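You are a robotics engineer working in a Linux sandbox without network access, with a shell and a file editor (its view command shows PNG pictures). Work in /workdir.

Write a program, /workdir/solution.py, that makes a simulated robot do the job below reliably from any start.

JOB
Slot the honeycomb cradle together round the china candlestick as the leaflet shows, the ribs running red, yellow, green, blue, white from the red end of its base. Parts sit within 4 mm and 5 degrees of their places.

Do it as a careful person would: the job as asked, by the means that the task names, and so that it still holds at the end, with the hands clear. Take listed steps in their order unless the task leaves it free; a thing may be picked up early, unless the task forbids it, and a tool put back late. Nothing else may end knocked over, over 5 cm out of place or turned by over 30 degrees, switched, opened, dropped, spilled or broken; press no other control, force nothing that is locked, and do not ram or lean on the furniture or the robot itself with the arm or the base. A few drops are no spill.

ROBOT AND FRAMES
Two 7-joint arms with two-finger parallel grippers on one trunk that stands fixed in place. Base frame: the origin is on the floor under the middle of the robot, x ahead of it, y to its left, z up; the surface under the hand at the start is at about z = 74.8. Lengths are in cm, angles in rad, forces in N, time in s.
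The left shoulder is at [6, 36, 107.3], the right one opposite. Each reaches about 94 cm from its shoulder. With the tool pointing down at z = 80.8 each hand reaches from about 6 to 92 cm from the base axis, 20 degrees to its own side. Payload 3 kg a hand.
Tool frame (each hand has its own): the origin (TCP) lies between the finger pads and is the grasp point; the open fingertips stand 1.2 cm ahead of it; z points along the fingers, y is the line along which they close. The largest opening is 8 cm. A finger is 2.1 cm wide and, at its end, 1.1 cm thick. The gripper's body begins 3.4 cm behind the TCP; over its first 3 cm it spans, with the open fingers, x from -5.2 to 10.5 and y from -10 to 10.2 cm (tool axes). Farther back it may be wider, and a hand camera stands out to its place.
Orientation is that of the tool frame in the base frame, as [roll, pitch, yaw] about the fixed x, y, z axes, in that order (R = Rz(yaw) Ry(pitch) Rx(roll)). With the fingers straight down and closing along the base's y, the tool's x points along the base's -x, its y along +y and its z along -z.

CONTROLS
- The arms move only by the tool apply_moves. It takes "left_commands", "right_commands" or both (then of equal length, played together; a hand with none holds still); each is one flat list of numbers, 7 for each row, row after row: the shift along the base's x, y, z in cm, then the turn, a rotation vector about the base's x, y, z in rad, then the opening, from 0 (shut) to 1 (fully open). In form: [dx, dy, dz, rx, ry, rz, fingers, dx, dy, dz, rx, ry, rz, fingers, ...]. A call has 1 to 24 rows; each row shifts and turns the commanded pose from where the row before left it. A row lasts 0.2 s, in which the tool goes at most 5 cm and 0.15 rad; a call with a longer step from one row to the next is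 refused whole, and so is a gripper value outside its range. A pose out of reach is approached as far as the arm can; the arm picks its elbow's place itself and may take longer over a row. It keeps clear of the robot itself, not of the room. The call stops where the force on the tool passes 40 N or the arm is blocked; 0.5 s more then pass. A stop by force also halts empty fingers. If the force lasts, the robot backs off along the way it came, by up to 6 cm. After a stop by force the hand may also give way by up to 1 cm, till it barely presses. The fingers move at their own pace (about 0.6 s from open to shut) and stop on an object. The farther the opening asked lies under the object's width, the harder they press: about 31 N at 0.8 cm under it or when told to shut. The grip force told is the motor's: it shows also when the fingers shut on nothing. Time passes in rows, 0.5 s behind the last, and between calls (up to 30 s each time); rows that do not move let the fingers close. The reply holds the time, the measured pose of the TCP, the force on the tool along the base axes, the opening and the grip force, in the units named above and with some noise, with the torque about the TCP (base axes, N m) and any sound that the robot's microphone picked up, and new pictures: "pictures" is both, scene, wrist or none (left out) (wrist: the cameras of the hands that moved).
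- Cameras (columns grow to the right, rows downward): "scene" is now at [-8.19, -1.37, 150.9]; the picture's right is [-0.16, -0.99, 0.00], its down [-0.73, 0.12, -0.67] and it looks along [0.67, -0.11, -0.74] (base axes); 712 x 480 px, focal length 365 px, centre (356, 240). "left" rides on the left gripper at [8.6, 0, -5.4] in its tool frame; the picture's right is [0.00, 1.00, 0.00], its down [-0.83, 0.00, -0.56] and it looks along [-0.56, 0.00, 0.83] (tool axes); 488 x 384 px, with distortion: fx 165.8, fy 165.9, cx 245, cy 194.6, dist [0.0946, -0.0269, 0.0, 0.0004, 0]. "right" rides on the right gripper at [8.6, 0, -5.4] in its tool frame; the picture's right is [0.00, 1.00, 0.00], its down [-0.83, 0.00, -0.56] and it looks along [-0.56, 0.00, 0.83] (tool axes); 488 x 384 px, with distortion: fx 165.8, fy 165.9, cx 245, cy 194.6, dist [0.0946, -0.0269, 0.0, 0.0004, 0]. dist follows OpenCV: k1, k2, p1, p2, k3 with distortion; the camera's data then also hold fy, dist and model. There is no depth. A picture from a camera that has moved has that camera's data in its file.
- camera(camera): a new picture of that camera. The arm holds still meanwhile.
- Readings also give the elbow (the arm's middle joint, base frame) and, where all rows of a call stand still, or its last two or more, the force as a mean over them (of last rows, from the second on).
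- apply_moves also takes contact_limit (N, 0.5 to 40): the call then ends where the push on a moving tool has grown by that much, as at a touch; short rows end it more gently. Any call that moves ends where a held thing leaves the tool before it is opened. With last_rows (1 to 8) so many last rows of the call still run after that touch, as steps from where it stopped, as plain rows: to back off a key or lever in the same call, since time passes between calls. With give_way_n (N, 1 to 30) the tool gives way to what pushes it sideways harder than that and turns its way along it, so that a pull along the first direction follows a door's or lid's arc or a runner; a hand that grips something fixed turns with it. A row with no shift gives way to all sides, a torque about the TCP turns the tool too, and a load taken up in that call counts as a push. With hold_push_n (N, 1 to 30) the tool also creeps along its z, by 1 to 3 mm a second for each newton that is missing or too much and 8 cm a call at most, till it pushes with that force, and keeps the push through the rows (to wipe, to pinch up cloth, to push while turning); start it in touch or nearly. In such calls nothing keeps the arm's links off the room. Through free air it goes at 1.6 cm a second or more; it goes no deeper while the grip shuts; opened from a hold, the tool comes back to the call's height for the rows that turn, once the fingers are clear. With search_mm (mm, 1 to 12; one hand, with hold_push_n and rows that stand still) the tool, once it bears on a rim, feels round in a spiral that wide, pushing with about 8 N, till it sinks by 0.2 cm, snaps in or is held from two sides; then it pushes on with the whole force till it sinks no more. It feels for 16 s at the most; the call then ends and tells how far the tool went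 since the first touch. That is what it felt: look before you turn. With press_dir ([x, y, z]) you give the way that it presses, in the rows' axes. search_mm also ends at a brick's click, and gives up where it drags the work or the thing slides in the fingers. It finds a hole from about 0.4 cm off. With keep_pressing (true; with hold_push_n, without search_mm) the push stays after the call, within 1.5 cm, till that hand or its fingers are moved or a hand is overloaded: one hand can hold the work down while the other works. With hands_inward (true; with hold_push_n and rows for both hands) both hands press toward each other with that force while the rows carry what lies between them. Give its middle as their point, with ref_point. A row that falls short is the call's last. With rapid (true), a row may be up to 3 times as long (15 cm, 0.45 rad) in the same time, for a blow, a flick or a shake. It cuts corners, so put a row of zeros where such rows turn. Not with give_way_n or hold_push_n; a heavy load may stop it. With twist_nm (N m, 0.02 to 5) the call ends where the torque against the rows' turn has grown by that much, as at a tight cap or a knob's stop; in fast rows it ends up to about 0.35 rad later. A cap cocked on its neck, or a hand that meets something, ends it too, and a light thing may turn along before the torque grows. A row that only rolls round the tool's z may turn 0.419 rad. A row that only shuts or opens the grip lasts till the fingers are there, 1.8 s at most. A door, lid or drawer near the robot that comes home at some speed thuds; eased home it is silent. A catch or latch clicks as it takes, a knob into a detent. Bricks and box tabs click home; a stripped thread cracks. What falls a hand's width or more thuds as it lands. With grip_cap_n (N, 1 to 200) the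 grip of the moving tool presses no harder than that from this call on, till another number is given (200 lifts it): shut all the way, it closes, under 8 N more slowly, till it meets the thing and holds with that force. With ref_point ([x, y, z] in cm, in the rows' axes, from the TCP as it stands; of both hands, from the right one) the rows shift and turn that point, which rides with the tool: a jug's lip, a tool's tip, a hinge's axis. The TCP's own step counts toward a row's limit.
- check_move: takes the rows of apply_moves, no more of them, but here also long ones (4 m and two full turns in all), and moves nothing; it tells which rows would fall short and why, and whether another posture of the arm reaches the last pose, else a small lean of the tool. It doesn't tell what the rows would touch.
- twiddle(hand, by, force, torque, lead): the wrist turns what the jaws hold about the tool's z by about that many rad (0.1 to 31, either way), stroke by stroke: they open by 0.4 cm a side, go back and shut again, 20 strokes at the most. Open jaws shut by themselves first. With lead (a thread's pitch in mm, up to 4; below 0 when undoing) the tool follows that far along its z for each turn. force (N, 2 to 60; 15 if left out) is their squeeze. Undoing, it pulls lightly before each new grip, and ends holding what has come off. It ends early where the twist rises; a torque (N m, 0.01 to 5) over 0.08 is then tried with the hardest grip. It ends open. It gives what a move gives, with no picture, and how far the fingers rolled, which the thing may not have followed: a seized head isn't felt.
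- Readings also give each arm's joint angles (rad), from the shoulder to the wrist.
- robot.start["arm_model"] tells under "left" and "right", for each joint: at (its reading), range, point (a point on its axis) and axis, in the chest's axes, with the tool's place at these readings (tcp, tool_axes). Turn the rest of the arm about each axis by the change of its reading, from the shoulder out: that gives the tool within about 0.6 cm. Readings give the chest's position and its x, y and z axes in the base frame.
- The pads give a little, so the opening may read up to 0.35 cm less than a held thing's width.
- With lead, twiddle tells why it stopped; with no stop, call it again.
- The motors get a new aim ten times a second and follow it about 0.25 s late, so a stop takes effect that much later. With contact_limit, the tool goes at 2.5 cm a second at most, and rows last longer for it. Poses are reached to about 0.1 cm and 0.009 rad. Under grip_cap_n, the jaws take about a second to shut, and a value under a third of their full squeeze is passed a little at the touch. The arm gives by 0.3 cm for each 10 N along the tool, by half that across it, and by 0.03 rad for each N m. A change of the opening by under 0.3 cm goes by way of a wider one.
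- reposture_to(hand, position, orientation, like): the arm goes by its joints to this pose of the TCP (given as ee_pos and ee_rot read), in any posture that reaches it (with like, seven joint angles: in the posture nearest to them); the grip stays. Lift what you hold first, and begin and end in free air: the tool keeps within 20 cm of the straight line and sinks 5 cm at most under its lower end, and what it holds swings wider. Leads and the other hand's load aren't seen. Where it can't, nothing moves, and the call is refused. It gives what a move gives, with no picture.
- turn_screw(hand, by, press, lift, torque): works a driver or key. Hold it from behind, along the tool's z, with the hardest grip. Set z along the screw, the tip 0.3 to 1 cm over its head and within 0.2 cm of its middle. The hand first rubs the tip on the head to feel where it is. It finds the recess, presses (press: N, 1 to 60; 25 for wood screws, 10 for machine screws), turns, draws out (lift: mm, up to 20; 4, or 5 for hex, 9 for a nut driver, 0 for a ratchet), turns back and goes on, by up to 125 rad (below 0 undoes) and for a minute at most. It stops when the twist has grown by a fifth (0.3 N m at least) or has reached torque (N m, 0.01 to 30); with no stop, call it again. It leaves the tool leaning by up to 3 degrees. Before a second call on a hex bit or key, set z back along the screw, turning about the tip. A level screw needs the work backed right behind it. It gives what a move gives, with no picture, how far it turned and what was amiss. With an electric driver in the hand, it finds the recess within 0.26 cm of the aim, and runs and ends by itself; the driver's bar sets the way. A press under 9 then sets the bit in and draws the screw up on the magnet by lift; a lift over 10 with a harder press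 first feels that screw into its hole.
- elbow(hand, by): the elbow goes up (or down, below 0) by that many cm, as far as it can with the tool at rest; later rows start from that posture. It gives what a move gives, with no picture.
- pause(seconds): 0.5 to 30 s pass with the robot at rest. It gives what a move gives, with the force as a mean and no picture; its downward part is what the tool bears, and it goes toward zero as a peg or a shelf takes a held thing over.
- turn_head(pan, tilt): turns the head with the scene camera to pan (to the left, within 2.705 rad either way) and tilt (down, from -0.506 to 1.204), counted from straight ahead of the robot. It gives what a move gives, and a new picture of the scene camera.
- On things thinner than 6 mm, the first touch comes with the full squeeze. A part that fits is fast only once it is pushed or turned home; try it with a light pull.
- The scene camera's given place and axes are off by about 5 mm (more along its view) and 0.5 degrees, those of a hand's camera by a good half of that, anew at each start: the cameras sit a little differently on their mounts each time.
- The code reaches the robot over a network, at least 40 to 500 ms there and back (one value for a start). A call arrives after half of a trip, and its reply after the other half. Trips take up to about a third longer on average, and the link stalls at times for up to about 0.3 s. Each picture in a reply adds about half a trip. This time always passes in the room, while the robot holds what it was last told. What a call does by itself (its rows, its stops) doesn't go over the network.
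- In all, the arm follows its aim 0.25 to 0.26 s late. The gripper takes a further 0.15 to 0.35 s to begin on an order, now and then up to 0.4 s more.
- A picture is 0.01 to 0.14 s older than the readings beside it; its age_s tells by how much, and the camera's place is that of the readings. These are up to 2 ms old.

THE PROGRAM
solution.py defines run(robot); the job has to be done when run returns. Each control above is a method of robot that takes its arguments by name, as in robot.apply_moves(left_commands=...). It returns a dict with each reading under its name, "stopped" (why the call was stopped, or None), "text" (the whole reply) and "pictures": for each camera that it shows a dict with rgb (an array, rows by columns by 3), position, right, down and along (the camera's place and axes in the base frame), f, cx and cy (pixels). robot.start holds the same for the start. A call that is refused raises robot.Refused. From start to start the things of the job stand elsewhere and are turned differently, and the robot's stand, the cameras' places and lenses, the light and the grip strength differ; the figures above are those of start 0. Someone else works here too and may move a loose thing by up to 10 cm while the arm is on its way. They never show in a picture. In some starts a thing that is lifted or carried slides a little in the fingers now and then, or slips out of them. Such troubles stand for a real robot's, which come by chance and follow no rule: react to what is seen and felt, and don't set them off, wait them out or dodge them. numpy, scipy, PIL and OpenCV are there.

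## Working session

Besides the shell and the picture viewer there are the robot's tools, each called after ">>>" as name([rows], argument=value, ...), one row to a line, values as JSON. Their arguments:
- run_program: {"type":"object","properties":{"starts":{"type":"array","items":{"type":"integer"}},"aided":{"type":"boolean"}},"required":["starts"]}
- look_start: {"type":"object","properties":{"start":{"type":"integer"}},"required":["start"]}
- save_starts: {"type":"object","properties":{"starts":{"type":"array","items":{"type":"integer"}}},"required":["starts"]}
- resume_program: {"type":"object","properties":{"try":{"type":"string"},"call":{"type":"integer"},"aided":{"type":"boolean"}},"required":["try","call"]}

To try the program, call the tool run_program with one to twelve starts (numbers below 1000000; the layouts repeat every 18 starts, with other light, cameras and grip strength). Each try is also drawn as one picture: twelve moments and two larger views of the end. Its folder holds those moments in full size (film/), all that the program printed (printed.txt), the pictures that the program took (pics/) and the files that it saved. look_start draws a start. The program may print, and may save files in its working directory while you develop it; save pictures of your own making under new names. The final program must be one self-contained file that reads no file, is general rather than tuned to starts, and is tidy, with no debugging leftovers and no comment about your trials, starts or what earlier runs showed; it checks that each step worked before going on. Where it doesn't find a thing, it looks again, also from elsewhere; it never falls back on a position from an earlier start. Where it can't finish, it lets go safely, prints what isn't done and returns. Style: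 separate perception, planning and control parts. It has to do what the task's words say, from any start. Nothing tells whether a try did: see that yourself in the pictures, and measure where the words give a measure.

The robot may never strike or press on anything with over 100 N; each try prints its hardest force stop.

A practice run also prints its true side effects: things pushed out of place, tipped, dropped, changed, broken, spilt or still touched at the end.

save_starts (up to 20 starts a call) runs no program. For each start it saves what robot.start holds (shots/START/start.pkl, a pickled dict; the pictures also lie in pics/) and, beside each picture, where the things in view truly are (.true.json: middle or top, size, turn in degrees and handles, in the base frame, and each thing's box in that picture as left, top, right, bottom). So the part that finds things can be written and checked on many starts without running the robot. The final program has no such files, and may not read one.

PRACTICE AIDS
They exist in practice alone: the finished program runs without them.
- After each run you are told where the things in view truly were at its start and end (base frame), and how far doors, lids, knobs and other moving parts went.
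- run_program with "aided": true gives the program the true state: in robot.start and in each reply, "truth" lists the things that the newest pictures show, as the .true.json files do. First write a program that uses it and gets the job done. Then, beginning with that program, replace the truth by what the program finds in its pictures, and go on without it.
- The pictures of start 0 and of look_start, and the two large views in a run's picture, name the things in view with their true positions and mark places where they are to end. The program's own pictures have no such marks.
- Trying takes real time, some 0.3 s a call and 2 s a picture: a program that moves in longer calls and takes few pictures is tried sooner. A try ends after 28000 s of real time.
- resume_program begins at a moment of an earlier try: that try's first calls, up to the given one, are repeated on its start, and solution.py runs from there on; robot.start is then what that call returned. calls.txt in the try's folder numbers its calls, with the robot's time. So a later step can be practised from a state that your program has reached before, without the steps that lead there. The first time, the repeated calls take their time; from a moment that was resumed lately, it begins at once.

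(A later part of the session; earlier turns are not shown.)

```bash
cd /workdir && cat src/c_perception.py
```

```text
# ======================================================================================================
# Perception
# ======================================================================================================

class View:
    """A picture, and the place that it was taken from."""

    def __init__(self, picture, tool=None, opening=8.0, mount=None):
        self.lens = np.array([[picture["f"], 0, picture["cx"]], [0, picture.get("fy", picture["f"]), picture["cy"]],
                              [0, 0, 1]])
        self.distortion = np.asarray(picture.get("dist", np.zeros(5)), float)
        axes = np.transpose([picture["right"], picture["down"], picture["along"]])
        self.camera = make_pose(picture["position"], Rotation.from_matrix(axes).as_matrix())
        self.tool = tool
        rgb = np.asarray(picture["rgb"], np.float32) + 1
        self.free = np.ones(rgb.shape[:2], np.uint8)
        if tool is not None:
            self._mask_gripper(opening)
        if mount is not None:
            self.camera = tool @ mount
        plain = rgb[(rgb.min(2) > 0.7 * rgb.max(2)) & (rgb.max(2) > 60) & (rgb.max(2) < 245)]
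        cast = np.median(plain / plain.mean(1, keepdims=True), axis=0) if len(plain) > 100 else np.ones(3)
        self.image = (rgb / cast).astype(np.float32)
        self.tones = np.log(cv2.GaussianBlur(self.image, (0, 0), 0.6) + 25)

    def _mask_gripper(self, opening):
        for box in finger_boxes(self.tool, opening):
            corners = box[:3] + (np.array(list(itertools.product((-1, 1), repeat=3))) * box[3:6]) @ box[6:].reshape(3, 3)
            cv2.fillConvexPoly(self.free, cv2.convexHull(self.pixels(corners)[0].astype(np.int32)), 0)
        self.free[int(self.lens[1, 2] + 0.72 * self.lens[1, 1]):] = 0
        self.free = cv2.erode(self.free, np.ones((11, 11), np.uint8), borderValue=0)

    @property
    def eye(self):
        return self.camera[:3, 3]

    def pixels(self, points):
        """Where points appear, and whether the picture shows that place."""
        local = (points - self.eye) @ self.camera[:3, :3]
        x, y = (local[..., i] / np.maximum(local[..., 2], 1e-3) for i in (0, 1))
        k1, k2, p1, p2, k3 = self.distortion
        r2 = np.minimum(x * x + y * y, 3.3)
        radial = 1 + r2 * (k1 + r2 * (k2 + r2 * k3))
        u = (x * radial + 2 * p1 * x * y + p2 * (r2 + 2 * x * x)) * self.lens[0, 0] + self.lens[0, 2]
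        v = (y * radial + 2 * p2 * x * y + p1 * (r2 + 2 * y * y)) * self.lens[1, 1] + self.lens[1, 2]
        rows, columns = self.free.shape
        row, column = np.clip(v, 0, rows - 1).astype(int), np.clip(u, 0, columns - 1).astype(int)
        shown = (r2 < 3.3) & (local[..., 2] > 1) & (u > 0) & (v > 0) & (u < columns - 1) & (v < rows - 1)
        return np.stack([u, v], -1), shown & (self.free[row, column] > 0)

    def rays(self, pixels):
        """Directions of pixels in the camera's frame."""
        flat = cv2.undistortPointsIter(np.reshape(pixels, (-1, 1, 2)).astype(float), self.lens, self.distortion,
                                       None, None, (3, 30, 1e-9))[:, 0]
        return unit(np.column_stack([flat, np.ones(len(flat))]))


def sample(image, pixels):
    return cv2.remap(image, pixels.astype(np.float32), None, cv2.INTER_LINEAR, borderMode=cv2.BORDER_REPLICATE)


def matched_rays(views):
    """Features seen in two views each, as the views' numbers and the rays in their cameras' frames."""
    sift, matcher, features = cv2.SIFT_create(contrastThreshold=0.012), cv2.BFMatcher(), []
    for view in views:
        grey = np.clip(view.image.mean(2) * 130 / np.mean(view.image), 0, 255).astype(np.uint8)
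        grey, free = (cv2.resize(image, None, fx=2, fy=2, interpolation=way)
                      for image, way in ((grey, cv2.INTER_CUBIC), (view.free, cv2.INTER_NEAREST)))
        points, codes = sift.detectAndCompute(grey, free)
        features.append((view.rays((np.array([p.pt for p in points]) + 0.25) / 2 - 0.5), codes))
    pairs = [(i, j, *features[i][0][best.queryIdx], *features[j][0][best.trainIdx])
             for i, j in itertools.combinations(range(len(views)), 2)
             if np.linalg.norm(views[i].eye - views[j].eye) > 2
             for best, second in matcher.knnMatch(features[i][1], features[j][1], k=2)
             if best.distance < 0.75 * second.distance]
    pairs = np.reshape(pairs, (-1, 8))
    return pairs[:, 0].astype(int), pairs[:, 1].astype(int), pairs[:, 2:5], pairs[:, 5:]


def calibrate(views):
    """The camera's pose on the tool, from the need that rays to the same feature meet.

    Returns it with its uncertainty in cm and with the features' places."""
    first, second, rays_a, rays_b = matched_rays(views)
    tools = np.array([view.tool for view in views])
    nominal = inverse(views[0].tool) @ views[0].camera

    def mount(change):
        return nominal @ make_pose(change[:3], matrix(change[3:]))

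    def lines(change):
        cameras = tools @ mount(change)
        return [(cameras[i, :3, 3], np.einsum("nij,nj->ni", cameras[i, :3, :3], rays))
                for i, rays in ((first, rays_a), (second, rays_b))]

    def misses(change):
        (eye_a, a), (eye_b, b) = lines(change)
        plane_a, plane_b = np.cross(eye_b - eye_a, a), np.cross(eye_b - eye_a, b)
        return views[0].lens[0, 0] * (plane_a * b).sum(1) / np.sqrt((plane_a ** 2 + plane_b ** 2).sum(1))

    change = np.zeros(6)
    for tolerance in (10, 4, 2, 1.2):
        good = np.abs(misses(change)) < tolerance
        fit = least_squares(lambda x: np.append(misses(x)[good], x * np.repeat((0.3, 15), 3)), change,
                            loss="cauchy", f_scale=tolerance / 4)
        change = fit.x
    spread = 0.4 * np.sqrt(np.diag(np.linalg.pinv(fit.jac.T @ fit.jac))[:3].max())
    (eye_a, a), (eye_b, b) = lines(change)
    normal = np.cross(a, b)
    depth = (np.cross(eye_b - eye_a, b) * normal).sum(1) / np.maximum((normal ** 2).sum(1), 1e-9)
    good &= (np.linalg.norm(normal, axis=1) > 0.12) & (depth > 5)
    return mount(change), spread, (eye_a + depth[:, None] * a)[good]


class EdgeScan:
    """How strongly the views show edges beside the visible edges of some parts, across each of them."""

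    def __init__(self, parts, views, others, reach):
        self.offsets = np.arange(-reach, reach + 0.1, 0.5)  # in pixels
        rows = [self._scan(part, view, [*parts, *others]) + (k, n)
                for k, part in enumerate(parts) for n, view in enumerate(views)]
        self.points, self.across, self.strength = (np.concatenate([row[i] for row in rows]) for i in range(3))
        self.part, self.view = (np.concatenate([np.full(len(row[0]), row[i]) for row in rows]) for i in (3, 4))

    def _scan(self, part, view, things):
        points, across = part.shape.edges(apply(inverse(part.pose), view.eye))
        points, across = apply(part.pose, points), across @ part.pose[:3, :3].T
        shown = view.pixels(points)[1]
        for thing in things:
            local = inverse(thing.pose)
            shown[shown] = ~thing.shape.hides(apply(local, points[shown]), apply(local, view.eye))
        points, across = points[shown], across[shown]
        if not len(points):
            return points, across, np.zeros((0, len(self.offsets)))
        at = view.pixels(points)[0]
        along = unit(view.pixels(points + 0.01 * np.cross(across, unit(points - view.eye)))[0] - at)
        normal = along[:, ::-1] * (1, -1)
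        pixels_per_cm = ((view.pixels(points + 0.01 * across)[0] - at) * normal).sum(1) * 100
        steps = np.arange(self.offsets[0] - 0.5, self.offsets[-1] + 0.6, 0.5)
        line = at[:, None] + steps[:, None] * normal[:, None]
        tones = np.mean([sample(view.tones, line + aside * along[:, None]) for aside in (-1.2, 0, 1.2)], axis=0)
        change = tones[:, 2:] - tones[:, :-2]
        change = np.linalg.norm(2 * change - change.mean(2, keepdims=True), axis=2)
        return points, across * pixels_per_cm[:, None], change / (change + 0.12)

    def levers(self, frame, rows=slice(None)):
        """Pixels that each point moves across its edge for a shift (cm) and a turn (rad) in a frame's axes."""
        across = self.across[rows] @ frame[:3, :3]
        return np.hstack([across, np.cross(apply(inverse(frame), self.points[rows]), across)])

    def score(self, moves):
        """The mean strength under the points when they are moved by so many pixels, for each column of moves."""
        cells = np.clip(np.rint((moves - self.offsets[0]) * 2), 0, len(self.offsets) - 1).astype(int)
        return np.take_along_axis(self.strength, cells, 1).mean(0)

    def nearest(self, within):
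        """For each point, the offset of the best edge near it and how much to trust that."""
        left, middle, right = self.strength[:, :-2], self.strength[:, 1:-1], self.strength[:, 2:]
        worth = middle * (middle > left) * (middle >= right) * np.exp(-0.5 * (self.offsets[1:-1] / within) ** 2)
        best = np.arange(len(worth)), worth.argmax(1)
        bend = np.minimum(left[best] + right[best] - 2 * middle[best], -1e-6)
        return self.offsets[1:-1][best[1]] + np.clip(0.25 * (left[best] - right[best]) / bend, -0.25, 0.25), worth[best]


def moved(pose, change):
    return pose @ make_pose(change[:3], matrix(change[3:]))


def adjust(groups, views, others, play, with_mounts=()):
    """Moves groups of parts, each as one body, till their edges lie on those in the views.

    play gives how far a group is expected to be off along and about the axes of its first part.  with_mounts
    lists sets of views from one hand, whose camera's pose on the tool is then adjusted too."""
    parts = [part for group in groups for part in group]
    group_of = np.array([k for k, group in enumerate(groups) for _ in group])
    bodies = len(groups) + len(with_mounts)
    stiffness = np.concatenate([1 / np.square(play)] * len(groups) + [np.repeat((4, 1e4), 3)] * len(with_mounts))
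    total = np.zeros(6 * bodies)
    for within in (1.5, 1.1, 0.8, 0.6):
        scan = EdgeScan(parts, views, others, 4)
        offsets, trust = scan.nearest(within)
        levers = np.zeros((len(offsets), bodies, 6))
        for k, group in enumerate(groups):
            rows = group_of[scan.part] == k
            levers[rows, k] = scan.levers(group[0].pose, rows)
        for k, shared in enumerate(with_mounts, len(groups)):
            for view in shared:
                rows = scan.view == views.index(view)
                levers[rows, k] = -scan.levers(view.camera, rows)
        levers, change = levers.reshape(len(offsets), 6 * bodies), np.zeros(6 * bodies)
        for _ in range(4):
            weights = 0.5 * trust / (1 + ((offsets - levers @ change) / (0.6 * within)) ** 2)
            change = np.linalg.solve(levers.T @ (weights[:, None] * levers) + np.diag(stiffness),
                                     levers.T @ (weights * offsets) - stiffness * total)
        total += change
        for group, step in zip(groups, change.reshape(-1, 6)):
            motion = moved(group[0].pose, step) @ inverse(group[0].pose)
            for part in group:
                part.pose = motion @ part.pose
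        for shared, step in zip(with_mounts, change.reshape(-1, 6)[len(groups):]):
            for view in shared:
                view.camera = moved(view.camera, step)
```

```bash
cd /workdir && cat src/d_plan.py src/e_control.py
```

```text
# ======================================================================================================
# Planning
# ======================================================================================================

SHOULDER = {hand: np.array([6.0, 36.0 * side, 107.3]) for hand, side in SIDE.items()}
ARM_FOLDED, ARM_LENGTH = 24.0, 71.3  # shoulder to wrist, a little inside what the elbow allows
HAND_BODY = [(-2.0, 2.0, -8.4, 7.0, -3.4, -2.3), (-3.1, 3.1, -8.4, 7.0, -3.4, -2.7),
             (-3.5, 3.5, -10.2, 10.2, -4.0, -3.35), (-4.5, 4.5, -10.2, 10.2, -12.6, -4.0),
             (-5.3, -4.0, -3.0, 3.0, -9.0, -4.4), (6.5, 10.5, -2.3, 2.3, -9.0, -4.5),
             (0.0, 9.0, -2.3, 2.3, -13.0, -6.8), (-5.0, 5.0, -5.0, 5.0, -28.0, -12.6)]
SLACK = 0.8  # how much wider than a part the fingers stand when they pass over it


def wrist_centre(hand, tool):
    root = tool[:3, 3] - 20.7 * tool[:3, 2]
    inward = SHOULDER[hand] - root
    return root + 8.8 * unit(inward - tool[:3, 2] * (inward @ tool[:3, 2]))


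def stretch(hand, tool):
    return np.linalg.norm(wrist_centre(hand, tool) - SHOULDER[hand])


def split_yaw(hand, tool):
    """The tool's turn about the vertical, counted the way the wrist takes to it, and the tilt that remains."""
    x, y, z, w = Rotation.from_matrix(tool[:3, :3] @ DOWN[:3, :3].T).as_quat()
    yaw = 2 * np.degrees(np.arctan2(z, w))
    middle = heading(tool[:3, 3] - SHOULDER[hand]) - 45 * SIDE[hand]
    yaw = middle + (yaw - middle + 180) % 360 - 180
    return yaw, rotvec((turn("z", -yaw) @ tool @ DOWN.T)[:3, :3])


def reachable(hand, tool):
    middle = heading(tool[:3, 3] - SHOULDER[hand]) - 45 * SIDE[hand]
    return ARM_FOLDED < stretch(hand, tool) < ARM_LENGTH and abs(split_yaw(hand, tool)[0] - middle) < 158


def pulled_in(hand, tool, spare=1.0):
    """The pose drawn toward the shoulder till the arm has some length to spare."""
    for _ in range(60):
        if stretch(hand, tool) < ARM_LENGTH - spare:
            break
        tool = shift(*0.7 * unit(SHOULDER[hand][:2] - tool[:2, 3])) @ tool
    return tool


def between(hand, start, end, step=4.5, step_degrees=8.0):
    """Poses from start to end along a straight line, turning the way that the wrist allows."""
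    (yaw_a, tilt_a), (yaw_b, tilt_b) = split_yaw(hand, start), split_yaw(hand, end)
    angle = np.hypot(yaw_b - yaw_a, np.degrees(np.linalg.norm(tilt_b - tilt_a)))
    count = int(max(1, np.ceil(np.linalg.norm(end[:3, 3] - start[:3, 3]) / step), np.ceil(angle / step_degrees)))
    return [make_pose(start[:3, 3] + t * (end[:3, 3] - start[:3, 3]),
                      turn("z", yaw_a + t * (yaw_b - yaw_a))[:3, :3] @ matrix(tilt_a + t * (tilt_b - tilt_a))
                      @ DOWN[:3, :3]) for t in np.arange(1, count + 1) / count]


def follow(hand, start, waypoints, step=4.5, step_degrees=8.0):
    return [pose for a, b in zip([start, *waypoints], waypoints) for pose in between(hand, a, b, step, step_degrees)]


def finger_boxes(tool, opening):
    inner = opening / 2
    return boxes(tool, [(-wide, wide, *sorted((side * inner, side * (inner + thick))), back, front)
                        for side in (1, -1)
                        for wide, thick, back, front in ((1.1, 1.1, -0.4, 1.2), (1.2, 2.1, -3.4, -0.39))])


def hand_boxes(hand, tool, opening):
    wrist = boxes(shift(*wrist_centre(hand, tool)), (-6.5, 6.5, -6.5, 6.5, -6, 6))
    return np.vstack([finger_boxes(tool, opening), boxes(tool, HAND_BODY), wrist])


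def route(hand, start, end, bench, opening, load=None, grasp=None):
    """Waypoints up from start, across and down to end that keep the hand and its load clear, or None."""
    obstacles = bench.obstacles(without=load)

    def swept(poses):
        held = [load.solid(pose @ inverse(grasp)) for pose in poses] if load else []
        return np.vstack([hand_boxes(hand, pose, opening) for pose in poses] + held)

    def lifted(pose, height):
        return raised(pose, max(0.0, height - pose[2, 3]))

    hubs = [None] + [bench.spot(ahead, left * SIDE[hand], 0) for ahead, left in ((-2, 12), (-12, 20), (4, 0))]
    for rise, hub in itertools.product((8, 11, 14, 17, 20, 23, 27), hubs):
        first, last = lifted(start, bench.level + rise), lifted(end, bench.level + rise)
        middle = [] if hub is None else [
            make_pose((*hub[:2], max(first[2, 3], last[2, 3])), pose[:3, :3]) for pose in (first, last)]
        poses = [first] + follow(hand, first, [*middle, last], 3.0, 12.0)
        if max(stretch(hand, pose) for pose in poses[1:]) > ARM_LENGTH + 0.5:
            continue
        if gap(swept(poses[1:]), obstacles) > min(1.5, gap(swept([last]), obstacles[:3]) - 0.1) and (
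                gap(swept([first]), obstacles[3:]) > 1.5 or rise > 20):
            return [first, *middle, last, end]
    return None


@dataclass
class Transfer:
    """One way to take a part from where it is to a goal."""
    hand: str
    grasp: np.ndarray    # the tool in the part's frame
    source: np.ndarray   # the part when the fingers have shut on it
    goal: np.ndarray     # the part when it is let go
    opening: float
    cost: float

    @property
    def pick(self):
        return self.source @ self.grasp

    @property
    def place(self):
        return self.goal @ self.grasp


def board_grasps(kind):
    """Grasps on a board's upper edge as (tool in the board's frame, cost), from good to poor."""
    half, height = BOARD[kind]
    spots = {"wall": (2.25, 6.75, 11.4), "lower": (4.2, half - 0.25), "upper": (0.0, 4.5, half - 0.25),
             "rail": (0.0, 2.6, 5.5, 8.0, half - 0.6)}[kind]
    for along in sorted({sign * a for a in spots for sign in (1, -1)}):
        outward = np.sign(along)
        for tilt in (0, 10, 22, 35, 50) if abs(along) > 4.3 else (0,):
            for flip, depth in itertools.product((0, 180), (0.8, 0.25, 0.1, -0.1)):
                if depth < 0.25 and tilt == 0:
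                    continue
                tool = shift(along, 0, height - depth) @ turn("y", outward * tilt) @ turn("z", flip) @ DOWN
                camera_outside = tilt > 0 and tool[2, 0] < 0
                yield tool, 0.25 * abs(along) + 0.05 * tilt + 1.5 * (0.8 - depth) + 0.6 * camera_outside


def stick_grasps():
    """Grasps across the candlestick's flank: near its balance point, and slim enough to pass between the walls."""
    for flip in (0, 180):
        yield shift(0.2, 0, 0.5) @ turn("z", flip) @ DOWN, 0.0


def transfers(part, goals, bench, hands=HANDS):
    """All ways to take the part to one of the goals that fit the arms and the room, the best first."""
    obstacles = bench.obstacles(without=part)
    is_stick = part.kind == "stick"
    width = 4.5 if is_stick else 1.0
    in_rack = part.pose[2, 3] > bench.level + (BENCH_LEVEL + RACK_LEVEL) / 2
    leans = (0,) if is_stick else (0, 4, 7, 10) if in_rack else (0, 6, 12, 20, 30)
    ends = [(goal @ turn("z", spin) @ turn("x", lean), 0.5 * abs(lean) + 0.01 * k) for k, goal in enumerate(goals)
            for spin in ((0,) if is_stick else (0, 180)) for lean in ((0, 2.5, -2.5) if part.kind == "wall" else (0,))]
    found = []
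    for grasp, grasp_cost in stick_grasps() if is_stick else board_grasps(part.kind):
        if gap(boxes(grasp, HAND_BODY), part.solid(np.eye(4))) < (-0.7 if is_stick else 0.3):
            continue
        for hand in hands:
            places = []
            for goal, cost in ends:
                tool = goal @ grasp
                if reachable(hand, tool) and reachable(hand, raised(tool, 10)):
                    clear = 1.0 if is_stick else gap(hand_boxes(hand, tool, width + SLACK), obstacles)
                    if clear > 0.05:
                        places.append((goal, cost + pose_cost(hand, tool, clear)))
            for lean in sorted({sign * a for a in leans for sign in (1, -1)}) if places else ():
                source = part.pose @ turn("x", lean)
                tool = source @ grasp
                sway = np.sin(np.radians(abs(lean))) * (grasp[2, 3] + 0.5)
                opening = width + SLACK + 2 * sway + 0.8 * is_stick
                if not (reachable(hand, tool) and stretch(hand, source @ shift(z=12) @ grasp) < ARM_LENGTH + 0.3):
                    continue
                passing = [hand_boxes(hand, raised(tool, up), opening) for up in (0, 3, 6, 10)]
                clear = gap(np.vstack(passing + [part.solid(source @ shift(z=2))]), obstacles)
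                if clear < 0.05:
                    continue
                cost = grasp_cost + 0.22 * abs(lean) + pose_cost(hand, tool, clear)
                for goal, place_cost in places:
                    spin = abs(split_yaw(hand, tool)[0] - split_yaw(hand, goal @ grasp)[0])
                    found.append(Transfer(hand, grasp, source, goal, opening, cost + place_cost + 0.006 * spin))
    return sorted(found, key=lambda t: t.cost)


def pose_cost(hand, tool, clear):
    """Tight places, a stretched arm and a wrist turned far round all count against a pose."""
    middle = heading(tool[:3, 3] - SHOULDER[hand]) - 45 * SIDE[hand]
    wound = max(0.0, abs(split_yaw(hand, tool)[0] - middle) - 125)
    reach = stretch(hand, tool)
    return 1.0 * max(0.0, 0.8 - clear) + 0.5 * max(0.0, reach - 69.5) + 0.02 * reach + 0.02 * wound


def viewpoint(camera, yaw, tilt):
    """The tool pose that puts its camera at a point.  With a tilt of 34 degrees the camera looks straight down."""
    return shift(*camera) @ turn("z", yaw) @ turn("y", tilt) @ DOWN @ shift(-8.6, 0, 5.4)


def viewpoints(hand, point, height, bench, aside=0.0, yaw=180.0, tilt=34.0):
    """Tool poses from which the hand's camera sees a point, the one asked for first."""
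    obstacles = bench.obstacles()
    for more, less_tilt, veer in itertools.product((0, 2, 4, 7), (0, 14, 34), (0, 30, -30, 60, 90, 180)):
        lean, spin = max(tilt - less_tilt, 0.0), -SIDE[hand] * (yaw - veer)
        back = (height + more) * np.tan(np.radians(max(34.0 - lean - 14.0, -14.0)))
        camera = point + apply(turn("z", spin), (-back, aside, height + more))
        camera[1] = np.clip(camera[1], bench.cradle[1, 3] - 36, bench.cradle[1, 3] + 31)
        tool = viewpoint(camera, spin, lean)
        near = pulled_in(hand, tool)
        if (np.linalg.norm(near - tool) < 5 + 2 * more and reachable(hand, near)
                and gap(hand_boxes(hand, near, 8.0), obstacles) > 1.6):
            yield near


def parking(hand, middle):
    """A pose beside the robot that leaves the bench to the other hand and to the head's camera."""
    return shift(37, SIDE[hand] * np.clip(44 + SIDE[hand] * middle, 40, 56), 110) @ DOWN
# ======================================================================================================
# Control
# ======================================================================================================

class Arms:
    """Moves the hands between poses and keeps the newest readings."""

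    def __init__(self, robot):
        self.robot = robot
        self.state = dict(robot.start)
        self.opening = {hand: 8.0 for hand in HANDS}

    def pose(self, hand):
        return make_pose(self.state[f"{hand}_ee_pos"],
                         Rotation.from_euler("xyz", self.state[f"{hand}_ee_rot"]).as_matrix())

    def width(self, hand):
        return self.state[f"{hand}_grip_width"]

    def _rows(self, hand, poses):
        """Rows through the poses.  Steps too small for the arm to take are carried over to the next row."""
        rows, at = [], self.pose(hand)
        for pose in poses:
            step, spin = pose[:3, 3] - at[:3, 3], rotvec(pose[:3, :3] @ at[:3, :3].T)
            step *= np.linalg.norm(step) > 0.055
            spin *= np.linalg.norm(spin) > 0.0055
            rows.append([*step, *spin, self.opening[hand] / 8])
            at = make_pose(at[:3, 3] + step, matrix(spin) @ at[:3, :3])
        return rows

    def _still(self, hand, count):
        return [[0.0] * 6 + [self.opening[hand] / 8]] * count

    def _play(self, hand, rows, picture=False, **options):
        """Runs the rows and tells whether all of them ran."""
        for first in range(0, len(rows), 24):
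            if picture and first + 24 >= len(rows):
                options["pictures"] = "wrist"
            commands = [float(value) for row in rows[first:first + 24] for value in row]
            self.state.update(self.robot.apply_moves(**{f"{hand}_commands": commands}, **options))
            if self.state["stopped"]:
                return False
        return True

    def can_follow(self, hand, waypoints):
        rows = self._rows(hand, follow(hand, self.pose(hand), waypoints, 200.0, 80.0))[:24]
        try:
            reply = self.robot.check_move(**{f"{hand}_commands": [float(v) for row in rows for v in row]})
        except self.robot.Refused:
            return False
        return "fall short" not in reply["text"]

    def move(self, hand, waypoints, step=4.5, opening=None):
        """Goes through free air and tells whether the hand arrived."""
        if opening is not None:
            self.opening[hand] = min(8.0, opening)
        rows = self._rows(hand, follow(hand, self.pose(hand), waypoints, step)) + self._still(hand, 1)
        return self._play(hand, rows) and np.linalg.norm(self.pose(hand)[:3, 3] - waypoints[-1][:3, 3]) < 1.0

    def align(self, hand, goal):
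        """Takes out the last millimetre.  A small turn is made as a larger one there and back."""
        for _ in range(2):
            at = self.pose(hand)
            off, spin = goal[:3, 3] - at[:3, 3], rotvec(goal[:3, :3] @ at[:3, :3].T)
            if np.linalg.norm(off[:2]) < 0.06 and abs(off[2]) < 0.15 and np.linalg.norm(spin) < 0.004:
                return
            detour = [make_pose(at[:3, 3], matrix(-0.007 * unit(spin)) @ at[:3, :3])]
            poses = (detour if 0.003 < np.linalg.norm(spin) < 0.006 else []) + between(hand, at, goal, 1.0)
            self._play(hand, self._rows(hand, poses) + self._still(hand, 2))

    def feel(self, hand, goal, limit, step=0.4):
        """Goes slowly to the goal, or to where something pushes back.  Returns the way that is left."""
        rows = self._rows(hand, between(hand, self.pose(hand), goal, step))
        self._play(hand, rows, contact_limit=limit)
        return np.linalg.norm(goal[:3, 3] - self.pose(hand)[:3, 3])

    def grip(self, hand, opening, **options):
        self.opening[hand] = min(8.0, opening)
        self._play(hand, self._still(hand, 3), **options)
        return self.width(hand)

    def picture(self, camera):
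        return self.robot.camera(camera=camera)["pictures"][camera]
```

```bash
cd /workdir && cat dev/job8.py dev/recorder.py dev/data.py dev/util.py dev/t_cal.py dev/t_ba.py dev/logshow.py dev/elbow.py dev/plantest.py dev/mk.sh
```

```text
KIND={'wall':'wall','lower':'lower','upper':'upper','rail':'rail','candlestick':'stick'}
def truth_pose(t):
    c=t['centre']
    if 'cand' in t['name']: return shift(*c)@turn('z',-90)
    return shift(c[0],c[1],t['foot_top_z'][0])@turn('z',t['yaw'])
def kind_of(t):
    for k,v in KIND.items():
        if k in t['name']: return v,(t['name'].split('-')[0] if 'taped' in t['name'] else '')
    return None
def run(robot):
    np.set_printoptions(suppress=True,linewidth=200,precision=2,legacy='1.25')
    rec=Recorder(robot); out=sys.stdout; sys.stdout=open('dev.txt','w'); work.results=[]
    try: work(rec)
    finally:
        rec.save(); sys.stdout.close(); sys.stdout=out
        print([r for r in work.results if r[1]>0.3], len(work.results))
def work(rec):
    arms=Arms(rec); bench=Bench()
    def nearest(part,pose):
        L=[t for t in rec.truth if kind_of(t)==(part.kind,part.colour)]
        c=apply(pose,[0,0,0 if part.kind=='stick' else BOARD[part.kind][1]/2])
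        return (min(L,key=lambda t:np.linalg.norm(t['centre']-c)) if L else None),c
    def report(word,part,pose):
        t,c=nearest(part,pose)
        if t is None: print('  ',word,'unseen'); return 0
        d=np.array(t['centre'])-c
        print('  ',word,part.name,'off',d,'yaw',t['yaw'],round(heading(pose[:3,0])),'tilt',t['tilt'],'z',t['foot_top_z'],'!!!' if np.linalg.norm(d)>0.25 else '')
        return np.linalg.norm(d)
    def pic(c,tag): rec.tag=tag; return arms.picture(c)
    parked=set()
    def park(h):
        rec.tag='park'
        if h not in parked and go(h,parking(h,bench.cradle[1,3]),8): parked.add(h)
    def go(h,pose,opening=None,load=None,grasp=None,step=4.5):
        if rec.tag!='park':
            tag=rec.tag; park('left' if h=='right' else 'right'); rec.tag=tag; parked.discard(h)
        way=route(h,arms.pose(h),pose,bench,max(arms.opening[h],opening or 0),load,grasp)
        if way is None: print('   NO ROUTE'); return False
        if not arms.can_follow(h,way): return False
        return arms.move(h,way,step,opening)
    def look(h,tag,point,height,aside=0,yaw=180,tilt=34):
        for M in itertools.islice(viewpoints(h,np.array(point),height,bench,aside,yaw,tilt),20):
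            rec.tag=tag
            if go(h,M,8): return pic(h,tag)
        print('   NO VIEW')
    rec.tag='aside'
    for h in HANDS:
        p=arms.pose(h); arms.move(h,[shift(min(p[0,3],45),np.clip(p[1,3],-50,50) if abs(p[1,3])<50 else p[1,3],108)@DOWN,parking(h,0)]); parked.add(h)
    pic('scene','scene')
    g=[t for t in rec.truth if t['name']=='red-taped upper rib'][0]['centre']
    bench.cradle=shift(g[0]+1.8,g[1]+25.2,76.3)@turn('z',-90)
    for t in rec.truth:
        if kind_of(t): bench.parts.append(Part(*kind_of(t),truth_pose(t)))
    print(len(bench.parts),'parts')
    bench.fixtures.append(boxes(shift(*bench.spot(22,-9,BENCH_LEVEL))@turn('y',20),(0,2,-29,29,0,27)))
    for h in ('right','left'):
        s=SIDE[h]; parked.discard(h); park(h)
    for h in ('right','left'):
        s=SIDE[h]
        for point,height,yaw,tilt in (((2,26,3),20,0,0),((14,10,2),22,30,0),((0,0,0),22,70,0),((-2,28,3),18,150,34),((15,26,3),21,180,34),((16,6,0),24,170,34),((0,2,0),21,180,34)):
            look(h,'survey',bench.spot(point[0],s*point[1],point[2]),height,0,yaw,tilt)
    def inspect(h,part,tag):
        top=apply(part.pose,[0,0,2.9 if part.kind=='stick' else BOARD[part.kind][1]])
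        for aside in (-4,4): look(h,tag,top,14,aside)
    def do(part,goals):
        print('=====',part.name)
        for attempt in range(3):
            t,c=nearest(part,part.pose)
            if report('before',part,part.pose)>0.25 and t: part.pose=truth_pose(t)
            if t and part.kind!='stick' and t['tilt']>10: print('FALLEN'); work.results.append((part.name,77)); return
            options=transfers(part,goals,bench); plan=None; tried=0
            for o in options:
                park('left' if o.hand=='right' else 'right')
                a=route(o.hand,arms.pose(o.hand),raised(o.pick,3),bench,8)
                out=o.source@shift(z=2.5)@o.grasp
                b=route(o.hand,out,raised(o.place,2.5),bench,1,part,o.grasp)
                if not a or not b: print('   no route',bool(a),bool(b)); continue
                tried+=1
                if arms.can_follow(o.hand,a+[o.pick,out]+b+[o.place]): plan=o; break
                if tried>40: break
            if plan is None: print('NO PLAN',len(options)); work.results.append((part.name,99)); return
            h=plan.hand; G=plan.grasp; other='left' if h=='right' else 'right'
            print('   plan',h,'of',len(options),'at',G[:3,3],'z',G[:3,2],'yaw',round(split_yaw(h,plan.pick)[0]),round(split_yaw(h,plan.place)[0]),'lean',np.degrees(plan.source[:2,2]),np.degrees(plan.goal[:2,2]),'cost',round(plan.cost,1),'stretch',round(stretch(h,plan.pick),1),round(stretch(h,plan.place),1))
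            inspect(h,part,'inspect'); report('inspect',part,part.pose)
            pre=raised(plan.pick,3.0+2*(part.kind=='stick'))
            rec.tag='pre'
            if not go(h,pre,plan.opening): print('NO PRE'); continue
            arms.align(h,pre); pic(h,'pre')
            if report('pre',part,part.pose)>0.4: arms.move(h,[raised(arms.pose(h),6)]); pic('scene','trouble'); continue
            rec.tag='down'; left=arms.feel(h,plan.pick,5,0.5); print('   left',round(left,2))
            rec.tag='grip'; w=arms.grip(h,0); pic(h,'held'); report('held',part,arms.pose(h)@inverse(G))
            out=shift(*2.5*unit(plan.source[:3,2]+[0,0,1]))@arms.pose(h)
            rec.tag='lift'; print('   lift left',round(arms.feel(h,out,12,0.6),2)); pic(h,'lifted'); report('lifted',part,arms.pose(h)@inverse(G))
            rise={'wall':1.5,'lower':9.2,'upper':4.2,'rail':2.2,'stick':7.1}[part.kind]+1.6
            hover=raised(plan.place,rise)
            rec.tag='carry'
            if not go(h,hover,None,part,G,2.5 if part.kind=='stick' else 4): print('NO CARRY')
            arms.align(h,hover)
            pic(h,'hover')
            off=report('hover',part,arms.pose(h)@inverse(G))
            if off>1: pic('scene','trouble')
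            if arms.width(h)<0.5:
                print('LOST'); arms.move(h,[raised(arms.pose(h),6)],opening=8); pic(h,'trouble'); park(h); pic('scene','trouble'); print([t for t in rec.truth if kind_of(t)==(part.kind,part.colour)])
                work.results.append((part.name,55))
                t,c=nearest(part,plan.goal); part.pose=truth_pose(t); inspect(h,part,'trouble'); continue
            place=plan.place
            rec.tag='insert'
            for limit in (6,8,12,16):
                arms.feel(h,raised(place,-0.3),limit); above=arms.pose(h)[2,3]-place[2,3]; print('   above seat',round(above,2))
                if above<0.25 or part.kind=='stick': break
            pic(h,'in'); report('in',part,arms.pose(h)@inverse(G))
            rec.tag='release'; arms.grip(h,arms.width(h)+(0.45 if part.kind=='stick' else SLACK+0.1))
            rec.tag='clear'; arms.move(h,[raised(arms.pose(h),rise+1)],1.5)
            goal=min(goals,key=lambda g:np.linalg.norm(g[:3,3]-plan.goal[:3,3]))
            part.pose=goal; part.seated=True
            inspect(h,part,'verify'); off=report('RESULT',part,goal); work.results.append((part.name,round(off,2)))
            return goal
    for kind in ('wall','lower','stick','upper','rail'):
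        parts=[p for p in bench.parts if p.kind==kind]
        if kind in ('wall','rail'):
            goals=[bench.cradle@s for s in seats(kind)]
            for p in sorted(parts,key=lambda p:p.pose[0,3]):
                g=do(p,goals[:1]); goals=goals[1:]
        else:
            for p in sorted(parts,key=lambda p:COLOURS.index(p.colour) if p.colour else 0):
                do(p,[bench.cradle@s for s in seats(kind,p.colour)])
    for h in HANDS: park(h)
    pic('scene','end')


# ---------------------------------------------------------------- development recorder
import pickle, sys
class Recorder:
    def __init__(s, robot):
        s.r = robot; s.Refused = robot.Refused; s.log = []; s.tag = ''; s.start = robot.start
        s.truth = robot.start.get('truth'); s.n = 0; s.keep('start', {}, robot.start); s.last = {}
    def keep(s, name, args, o):
        e = {k: v for k, v in o.items() if k != 'pictures'}
        e['pictures'] = {c: dict(p, rgb=cv2.imencode('.png', p['rgb'])[1]) for c, p in (o.get('pictures') or {}).items()}
        if o.get('truth') is not None: s.truth = o['truth']
        s.log.append(dict(call=name, args=args, tag=s.tag, reply=e))
    def __getattr__(s, name):
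        def call(**args):
            s.n += 1
            try: o = getattr(s.r, name)(**args)
            except s.Refused as e:
                print('   REFUSED', name, e); raise
            s.keep(name, args, o)
            if name == 'apply_moves':
                h = 'left' if 'left_commands' in args else 'right'
                extra = [l for l in o['text'].split('\n') if not l.startswith(('left', 'right', 'time', 'chest', 'head'))]
                print(f"  #{s.n} {o['time_s']:.1f} {h[0]} {s.tag} n{len(args[h+'_commands'])//7}", o[h+'_ee_pos'], 'F', o.get(h+'_mean force', o[h+'_ft_force']), o[h+'_ft_torque'], 'w', o[h+'_grip_width'], o[h+'_gripper_force'], 'q', np.round(o[h+'_joint angles'][3:], 1), ' '.join(extra)[:200])
            if name == 'check_move' and 'fall short' in o['text']: print('   check', o['text'][:160].replace('\n', ' '))
            return o
        return call
    def save(s):
        pickle.dump(s.log, open('log.pkl', 'wb'))
"""Recorded pictures with the tool pose, opening and truth."""
import sys,pickle,cv2,numpy as np
from scipy.spatial.transform import Rotation
np.set_printoptions(suppress=True,linewidth=200,precision=2,legacy='1.25')
def records(run):
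    L=pickle.load(open(f'/workdir/runs/{run}/log.pkl','rb')); st={}; out=[]
    for i,e in enumerate(L):
        st.update(e['reply'])
        for c,p in e['reply']['pictures'].items():
            r=dict(i=i,tag=e['tag'] or 'start',cam=c,pic=dict(p,rgb=cv2.imdecode(p['rgb'],1)),truth=e['reply'].get('truth'),tool=None,width=8)
            if c!='scene':
                T=np.eye(4); T[:3,3]=st[c+'_ee_pos']; T[:3,:3]=Rotation.from_euler('xyz',st[c+'_ee_rot']).as_matrix(); r['tool']=T; r['width']=st[c+'_grip_width']
            out.append(r)
    return out
def build(*names):
    import types; m=types.ModuleType('sol'); sys.modules['sol']=m
    src='\n\n'.join(open(f'/workdir/src/{n}.py').read() for n in names or ('a_head','b_kit','c_perception','d_plan','e_control'))
    open('/tmp/sol_build.py','w').write(src); exec(compile(src,'/tmp/sol_build.py','exec'),m.__dict__); return m
RUNS=[f'008_start{s}' for s in (2,3,5,6,9,10,11,12,13,16)]+[f'007_start{s}' for s in (0,1,4,7,14,15)]
from data import *
S=build()
KIND={'wall':'wall','lower':'lower','upper':'upper','rail':'rail','candlestick':'stick','cradle base':'base'}
def kind_of(t):
    for k,v in KIND.items():
        if k in t['name']: return v,(t['name'].split('-')[0] if 'taped' in t['name'] else '')
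def truth_pose(t):
    c=t['centre']
    if 'cand' in t['name'] or 'base' in t['name']: return S.shift(*c)@S.turn('z',-90)
    return S.shift(c[0],c[1],c[2]-t['size'][2]/2)@S.turn('z',t['yaw'])
def truth_parts(R,upto=None,since=0):
    """truth of all things as of record number upto (positions persist when unseen)"""
    known=[]
    for r in R[since:upto]:
        for key in {kind_of(t) for t in r['truth'] or [] if kind_of(t)}:
            new=[S.Part(*key,truth_pose(t)) for t in r['truth'] if kind_of(t)==key]
            old=[p for p in known if (p.kind,p.colour)==key]; n=2 if key[0] in('wall','rail') else 1
            old.sort(key=lambda p:-min(np.linalg.norm(p.pose[:3,3]-q.pose[:3,3]) for q in new))
            known=[p for p in known if (p.kind,p.colour)!=key]+new+old[:n-len(new)]
    return known
def overlay(view,parts,others=(),scale=3):
    im=cv2.resize(np.clip(view.image*1.15,0,255).astype(np.uint8),None,fx=scale,fy=scale,interpolation=cv2.INTER_CUBIC)
    sc=S.EdgeScan(parts,[view],others,1)
    for u,v in view.pixels(sc.points)[0]: cv2.circle(im,(int((u+.5)*scale),int((v+.5)*scale)),1,(0,255,255),-1)
    return im
import sys,time; sys.path.insert(0,'/workdir/dev')
from data import *
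S=build(); out={}
for run in RUNS:
    R=records(run)
    for h in ('left','right'):
        V=[S.View(r['pic'],r['tool'],r['width']) for r in R if r['cam']==h and r['tag']=='survey']
        t=time.time(); M,sp,cl=S.calibrate(V); t=time.time()-t
        d=S.inverse(S.inverse(V[0].tool)@V[0].camera)@M
        out[run,h]=(M,cl)
        print(run,h,len(V),M[:3,3],np.degrees(S.rotvec(d[:3,:3])),'spread %.3f'%sp,len(cl),'%.1fs'%t)
pickle.dump(out,open('/workdir/dev/cal.pkl','wb'))
import sys,time; sys.path.insert(0,'/workdir/dev')
from util import *
cal=pickle.load(open('/workdir/dev/cal.pkl','rb')); out={}
for run in sys.argv[1:] or RUNS:
    R=records(run); n=max(k for k,r in enumerate(R) if r['tag']=='survey')+1
    V={h:[S.View(r['pic'],r['tool'],r['width'],cal[run,h][0]) for r in R if r['cam']==h and r['tag']=='survey'] for h in S.HANDS}
    P=truth_parts(R,n); T=[p.pose.copy() for p in P]; t=time.time()
    for _ in range(2): S.adjust([[p] for p in P],V['left']+V['right'],[],(0.5,0.5,0.5,0.03,0.03,0.03),list(V.values()))
    E=np.array([p.pose[:3,3]-q[:3,3] for p,q in zip(P,T)])
    for h in S.HANDS: out[run,h]=(S.inverse(V[h][0].tool)@V[h][0].camera,cal[run,h][1])
    print(run,len(P),'dmount',[(out[run,h][0]-cal[run,h][0])[:3,3] for h in S.HANDS],' '.join(k+str(E[[p.kind==k for p in P]].mean(0)) for k in ('base','wall','rail','lower','upper','stick')),'%.0fs'%(time.time()-t))
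pickle.dump(out,open('/workdir/dev/cal2.pkl','wb'))
"""python3 dev/logshow.py run out scale cols tags|indices...   (tag or tag:n or tag:a-b)"""
import sys,pickle,cv2,numpy as np
def pictures(run):
    L=pickle.load(open(f'runs/{run}/log.pkl','rb')); out=[]
    for i,e in enumerate(L):
        for c,p in e['reply']['pictures'].items(): out.append((i,e['tag'],c,p))
    return out
def sheet(ims,out,scale,cols):
    H=max(i.shape[0] for i in ims);W=max(i.shape[1] for i in ims)
    ims=[cv2.copyMakeBorder(i,0,H-i.shape[0],0,W-i.shape[1],0) for i in ims]
    while len(ims)%cols: ims.append(np.zeros_like(ims[0]))
    im=np.vstack([np.hstack(ims[r:r+cols]) for r in range(0,len(ims),cols)])
    cv2.imwrite(out,cv2.resize(im,None,fx=scale,fy=scale,interpolation=cv2.INTER_CUBIC if scale>1 else cv2.INTER_AREA)[...,::-1])
if __name__=='__main__':
    run,out,scale,cols=sys.argv[1:5]; P=pictures(run); sel=[]
    for a in sys.argv[5:]:
        if a.isdigit(): sel+=[p for p in P if p[0]==int(a)]; continue
        t,_,r=a.partition(':'); Q=[p for p in P if p[1]==t]
        if r: lo,_,hi=r.partition('-'); Q=Q[int(lo):int(hi or lo)+1]
        sel+=Q
    ims=[]
    for i,t,c,p in sel:
        im=cv2.imdecode(p['rgb'],1); cv2.putText(im,f'{i} {t} {c}',(4,14),0,0.45,(255,255,0),1); ims.append(im)
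    sheet(ims,'v/'+out+'.png',float(scale),int(cols))
import sys,pickle; sys.path.insert(0,'.')
from solution import *
np.set_printoptions(suppress=True,linewidth=200,precision=2)
def bend(hand,tool):
    reach=wrist_centre(hand,tool)-SHOULDER[hand]; d=np.linalg.norm(reach); f=reach/d
    up=unit(np.array([0,0,1.])-f*f[2])
    ang=np.arccos(np.clip((39.3**2+d*d-32.66**2)/(2*39.3*d),-1,1))+np.radians(12.1)
    fore=np.cos(ang)*f-np.sin(ang)*up; under=-(np.sin(ang)*f+np.cos(ang)*up); z=tool[:3,2]
    return np.arctan2(z@np.cross(f,up),z@under),np.arccos(z@fore),f,up
R=[]
for s in (2,3,5,6,9,10,11,12,13,16):
    for e in pickle.load(open(f'runs/008_start{s}/log.pkl','rb')):
        if e['call']!='apply_moves': continue
        h='left' if 'left_commands' in e['args'] else 'right'; o=e['reply']
        T=make_pose(o[h+'_ee_pos'],Rotation.from_euler('xyz',o[h+'_ee_rot']).as_matrix())
        q5,q6,f,up=bend(h,T); el=np.array(o[h+'_elbow'])-SHOULDER[h]
        sw=np.degrees(np.arctan2(el@np.cross(up,f)*SIDE[h],el@up))
        R.append((s,SIDE[h],sw,q5*SIDE[h],q6,o[h+'_joint angles'][4]*SIDE[h],o[h+'_joint angles'][5],o[h+'_joint angles'][6]*SIDE[h],stretch(h,T),split_yaw(h,T)[0]*SIDE[h],np.degrees(np.arccos(-T[2,2]))))
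R=np.array(R); print('swivel pct',np.percentile(R[:,2],[0,5,25,50,75,95,100]))
for lo,hi in ((0,.15),(.15,.25),(.25,.35),(.35,.45),(.45,.6),(.6,.8),(.8,2)):
    m=(R[:,4]>lo)&(R[:,4]<=hi); print(lo,hi,m.sum(),'q6 actual',np.percentile(R[m,6],[0,5,50,95,100]),'q5 pred',np.percentile(R[m,3],[0,5,50,95,100]),'q5',np.percentile(R[m,5],[0,5,50,95,100]))
m=(R[:,6]<0.15); print(R[m][::max(1,m.sum()//25)])
import sys,pickle,json,time; sys.path.insert(0,'.')
from solution import *
np.set_printoptions(suppress=True,linewidth=200,precision=2)
for k in map(int,sys.argv[1:]):
    tr={}
    for c in ('scene','left','right'):
        for t in json.load(open(f'shots/{k}/pics/000_{c}.true.json'))['things']: tr[(t['name'],tuple(t['centre']))]=t
    tr=list(tr.values()); bench=Bench()
    g=[t for t in tr if t['name']=='cradle base'][0]['centre']; bench.cradle=shift(g[0],g[1],76.3)@turn('z',-90)
    bench.parts=[Part(*kind_of(t),truth_pose(t)) for t in tr if kind_of(t)]
    bench.fixtures.append(boxes(shift(*bench.spot(23,-16,BENCH_LEVEL))@turn('y',20),(0,2,-22,22,0,27)))
    print('START',k,g,len(bench.parts))
    for kind in ('wall','lower','stick','upper','rail'):
        parts=sorted([p for p in bench.parts if p.kind==kind],key=lambda p:COLOURS.index(p.colour) if p.colour else p.pose[0,3])
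        for i,p in enumerate(parts):
            goal=bench.cradle@seats(kind,p.colour)[i if kind in('wall','rail') else 0]
            t0=time.time(); o=transfers(p,[goal],bench); t1=time.time()
            if o:
                plan=o[0];h=plan.hand;G=plan.grasp
                b=route(h,plan.source@shift(z=2.5)@G,raised(plan.place,2.5),bench,1,p,G)
                print('  ',p.name,h,'of',len(o),'at',G[:3,3],'z',G[:3,2],'yaw',round(split_yaw(h,plan.pick)[0]),round(split_yaw(h,plan.place)[0]),'lean',np.degrees(plan.source[:2,2]),np.degrees(plan.goal[:2,2]),'cost',round(plan.cost,1),'str',round(stretch(h,plan.pick),1),round(stretch(h,plan.place),1),'t %.1f %.1f'%(t1-t0,time.time()-t1),b and (len(b),round(b[0][2,3],1)))
            else: print('  ',p.name,'NONE')
            p.pose=goal
#!/bin/sh
cd /workdir; for f in "$@"; do cat $f; echo; echo; done > solution.py; python3 -c "import solution"
```

View /workdir/start0/pics/000_scene.png

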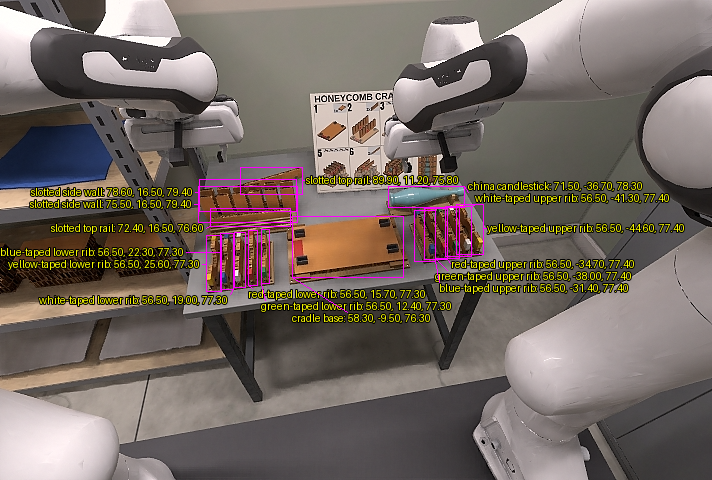

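```bash
cd /workdir && python3 dev/logshow.py 008_start3 a 1.0 4 survey && python3 dev/logshow.py 008_start3 b 1.5 1 scene
```

```text
(no output)
```

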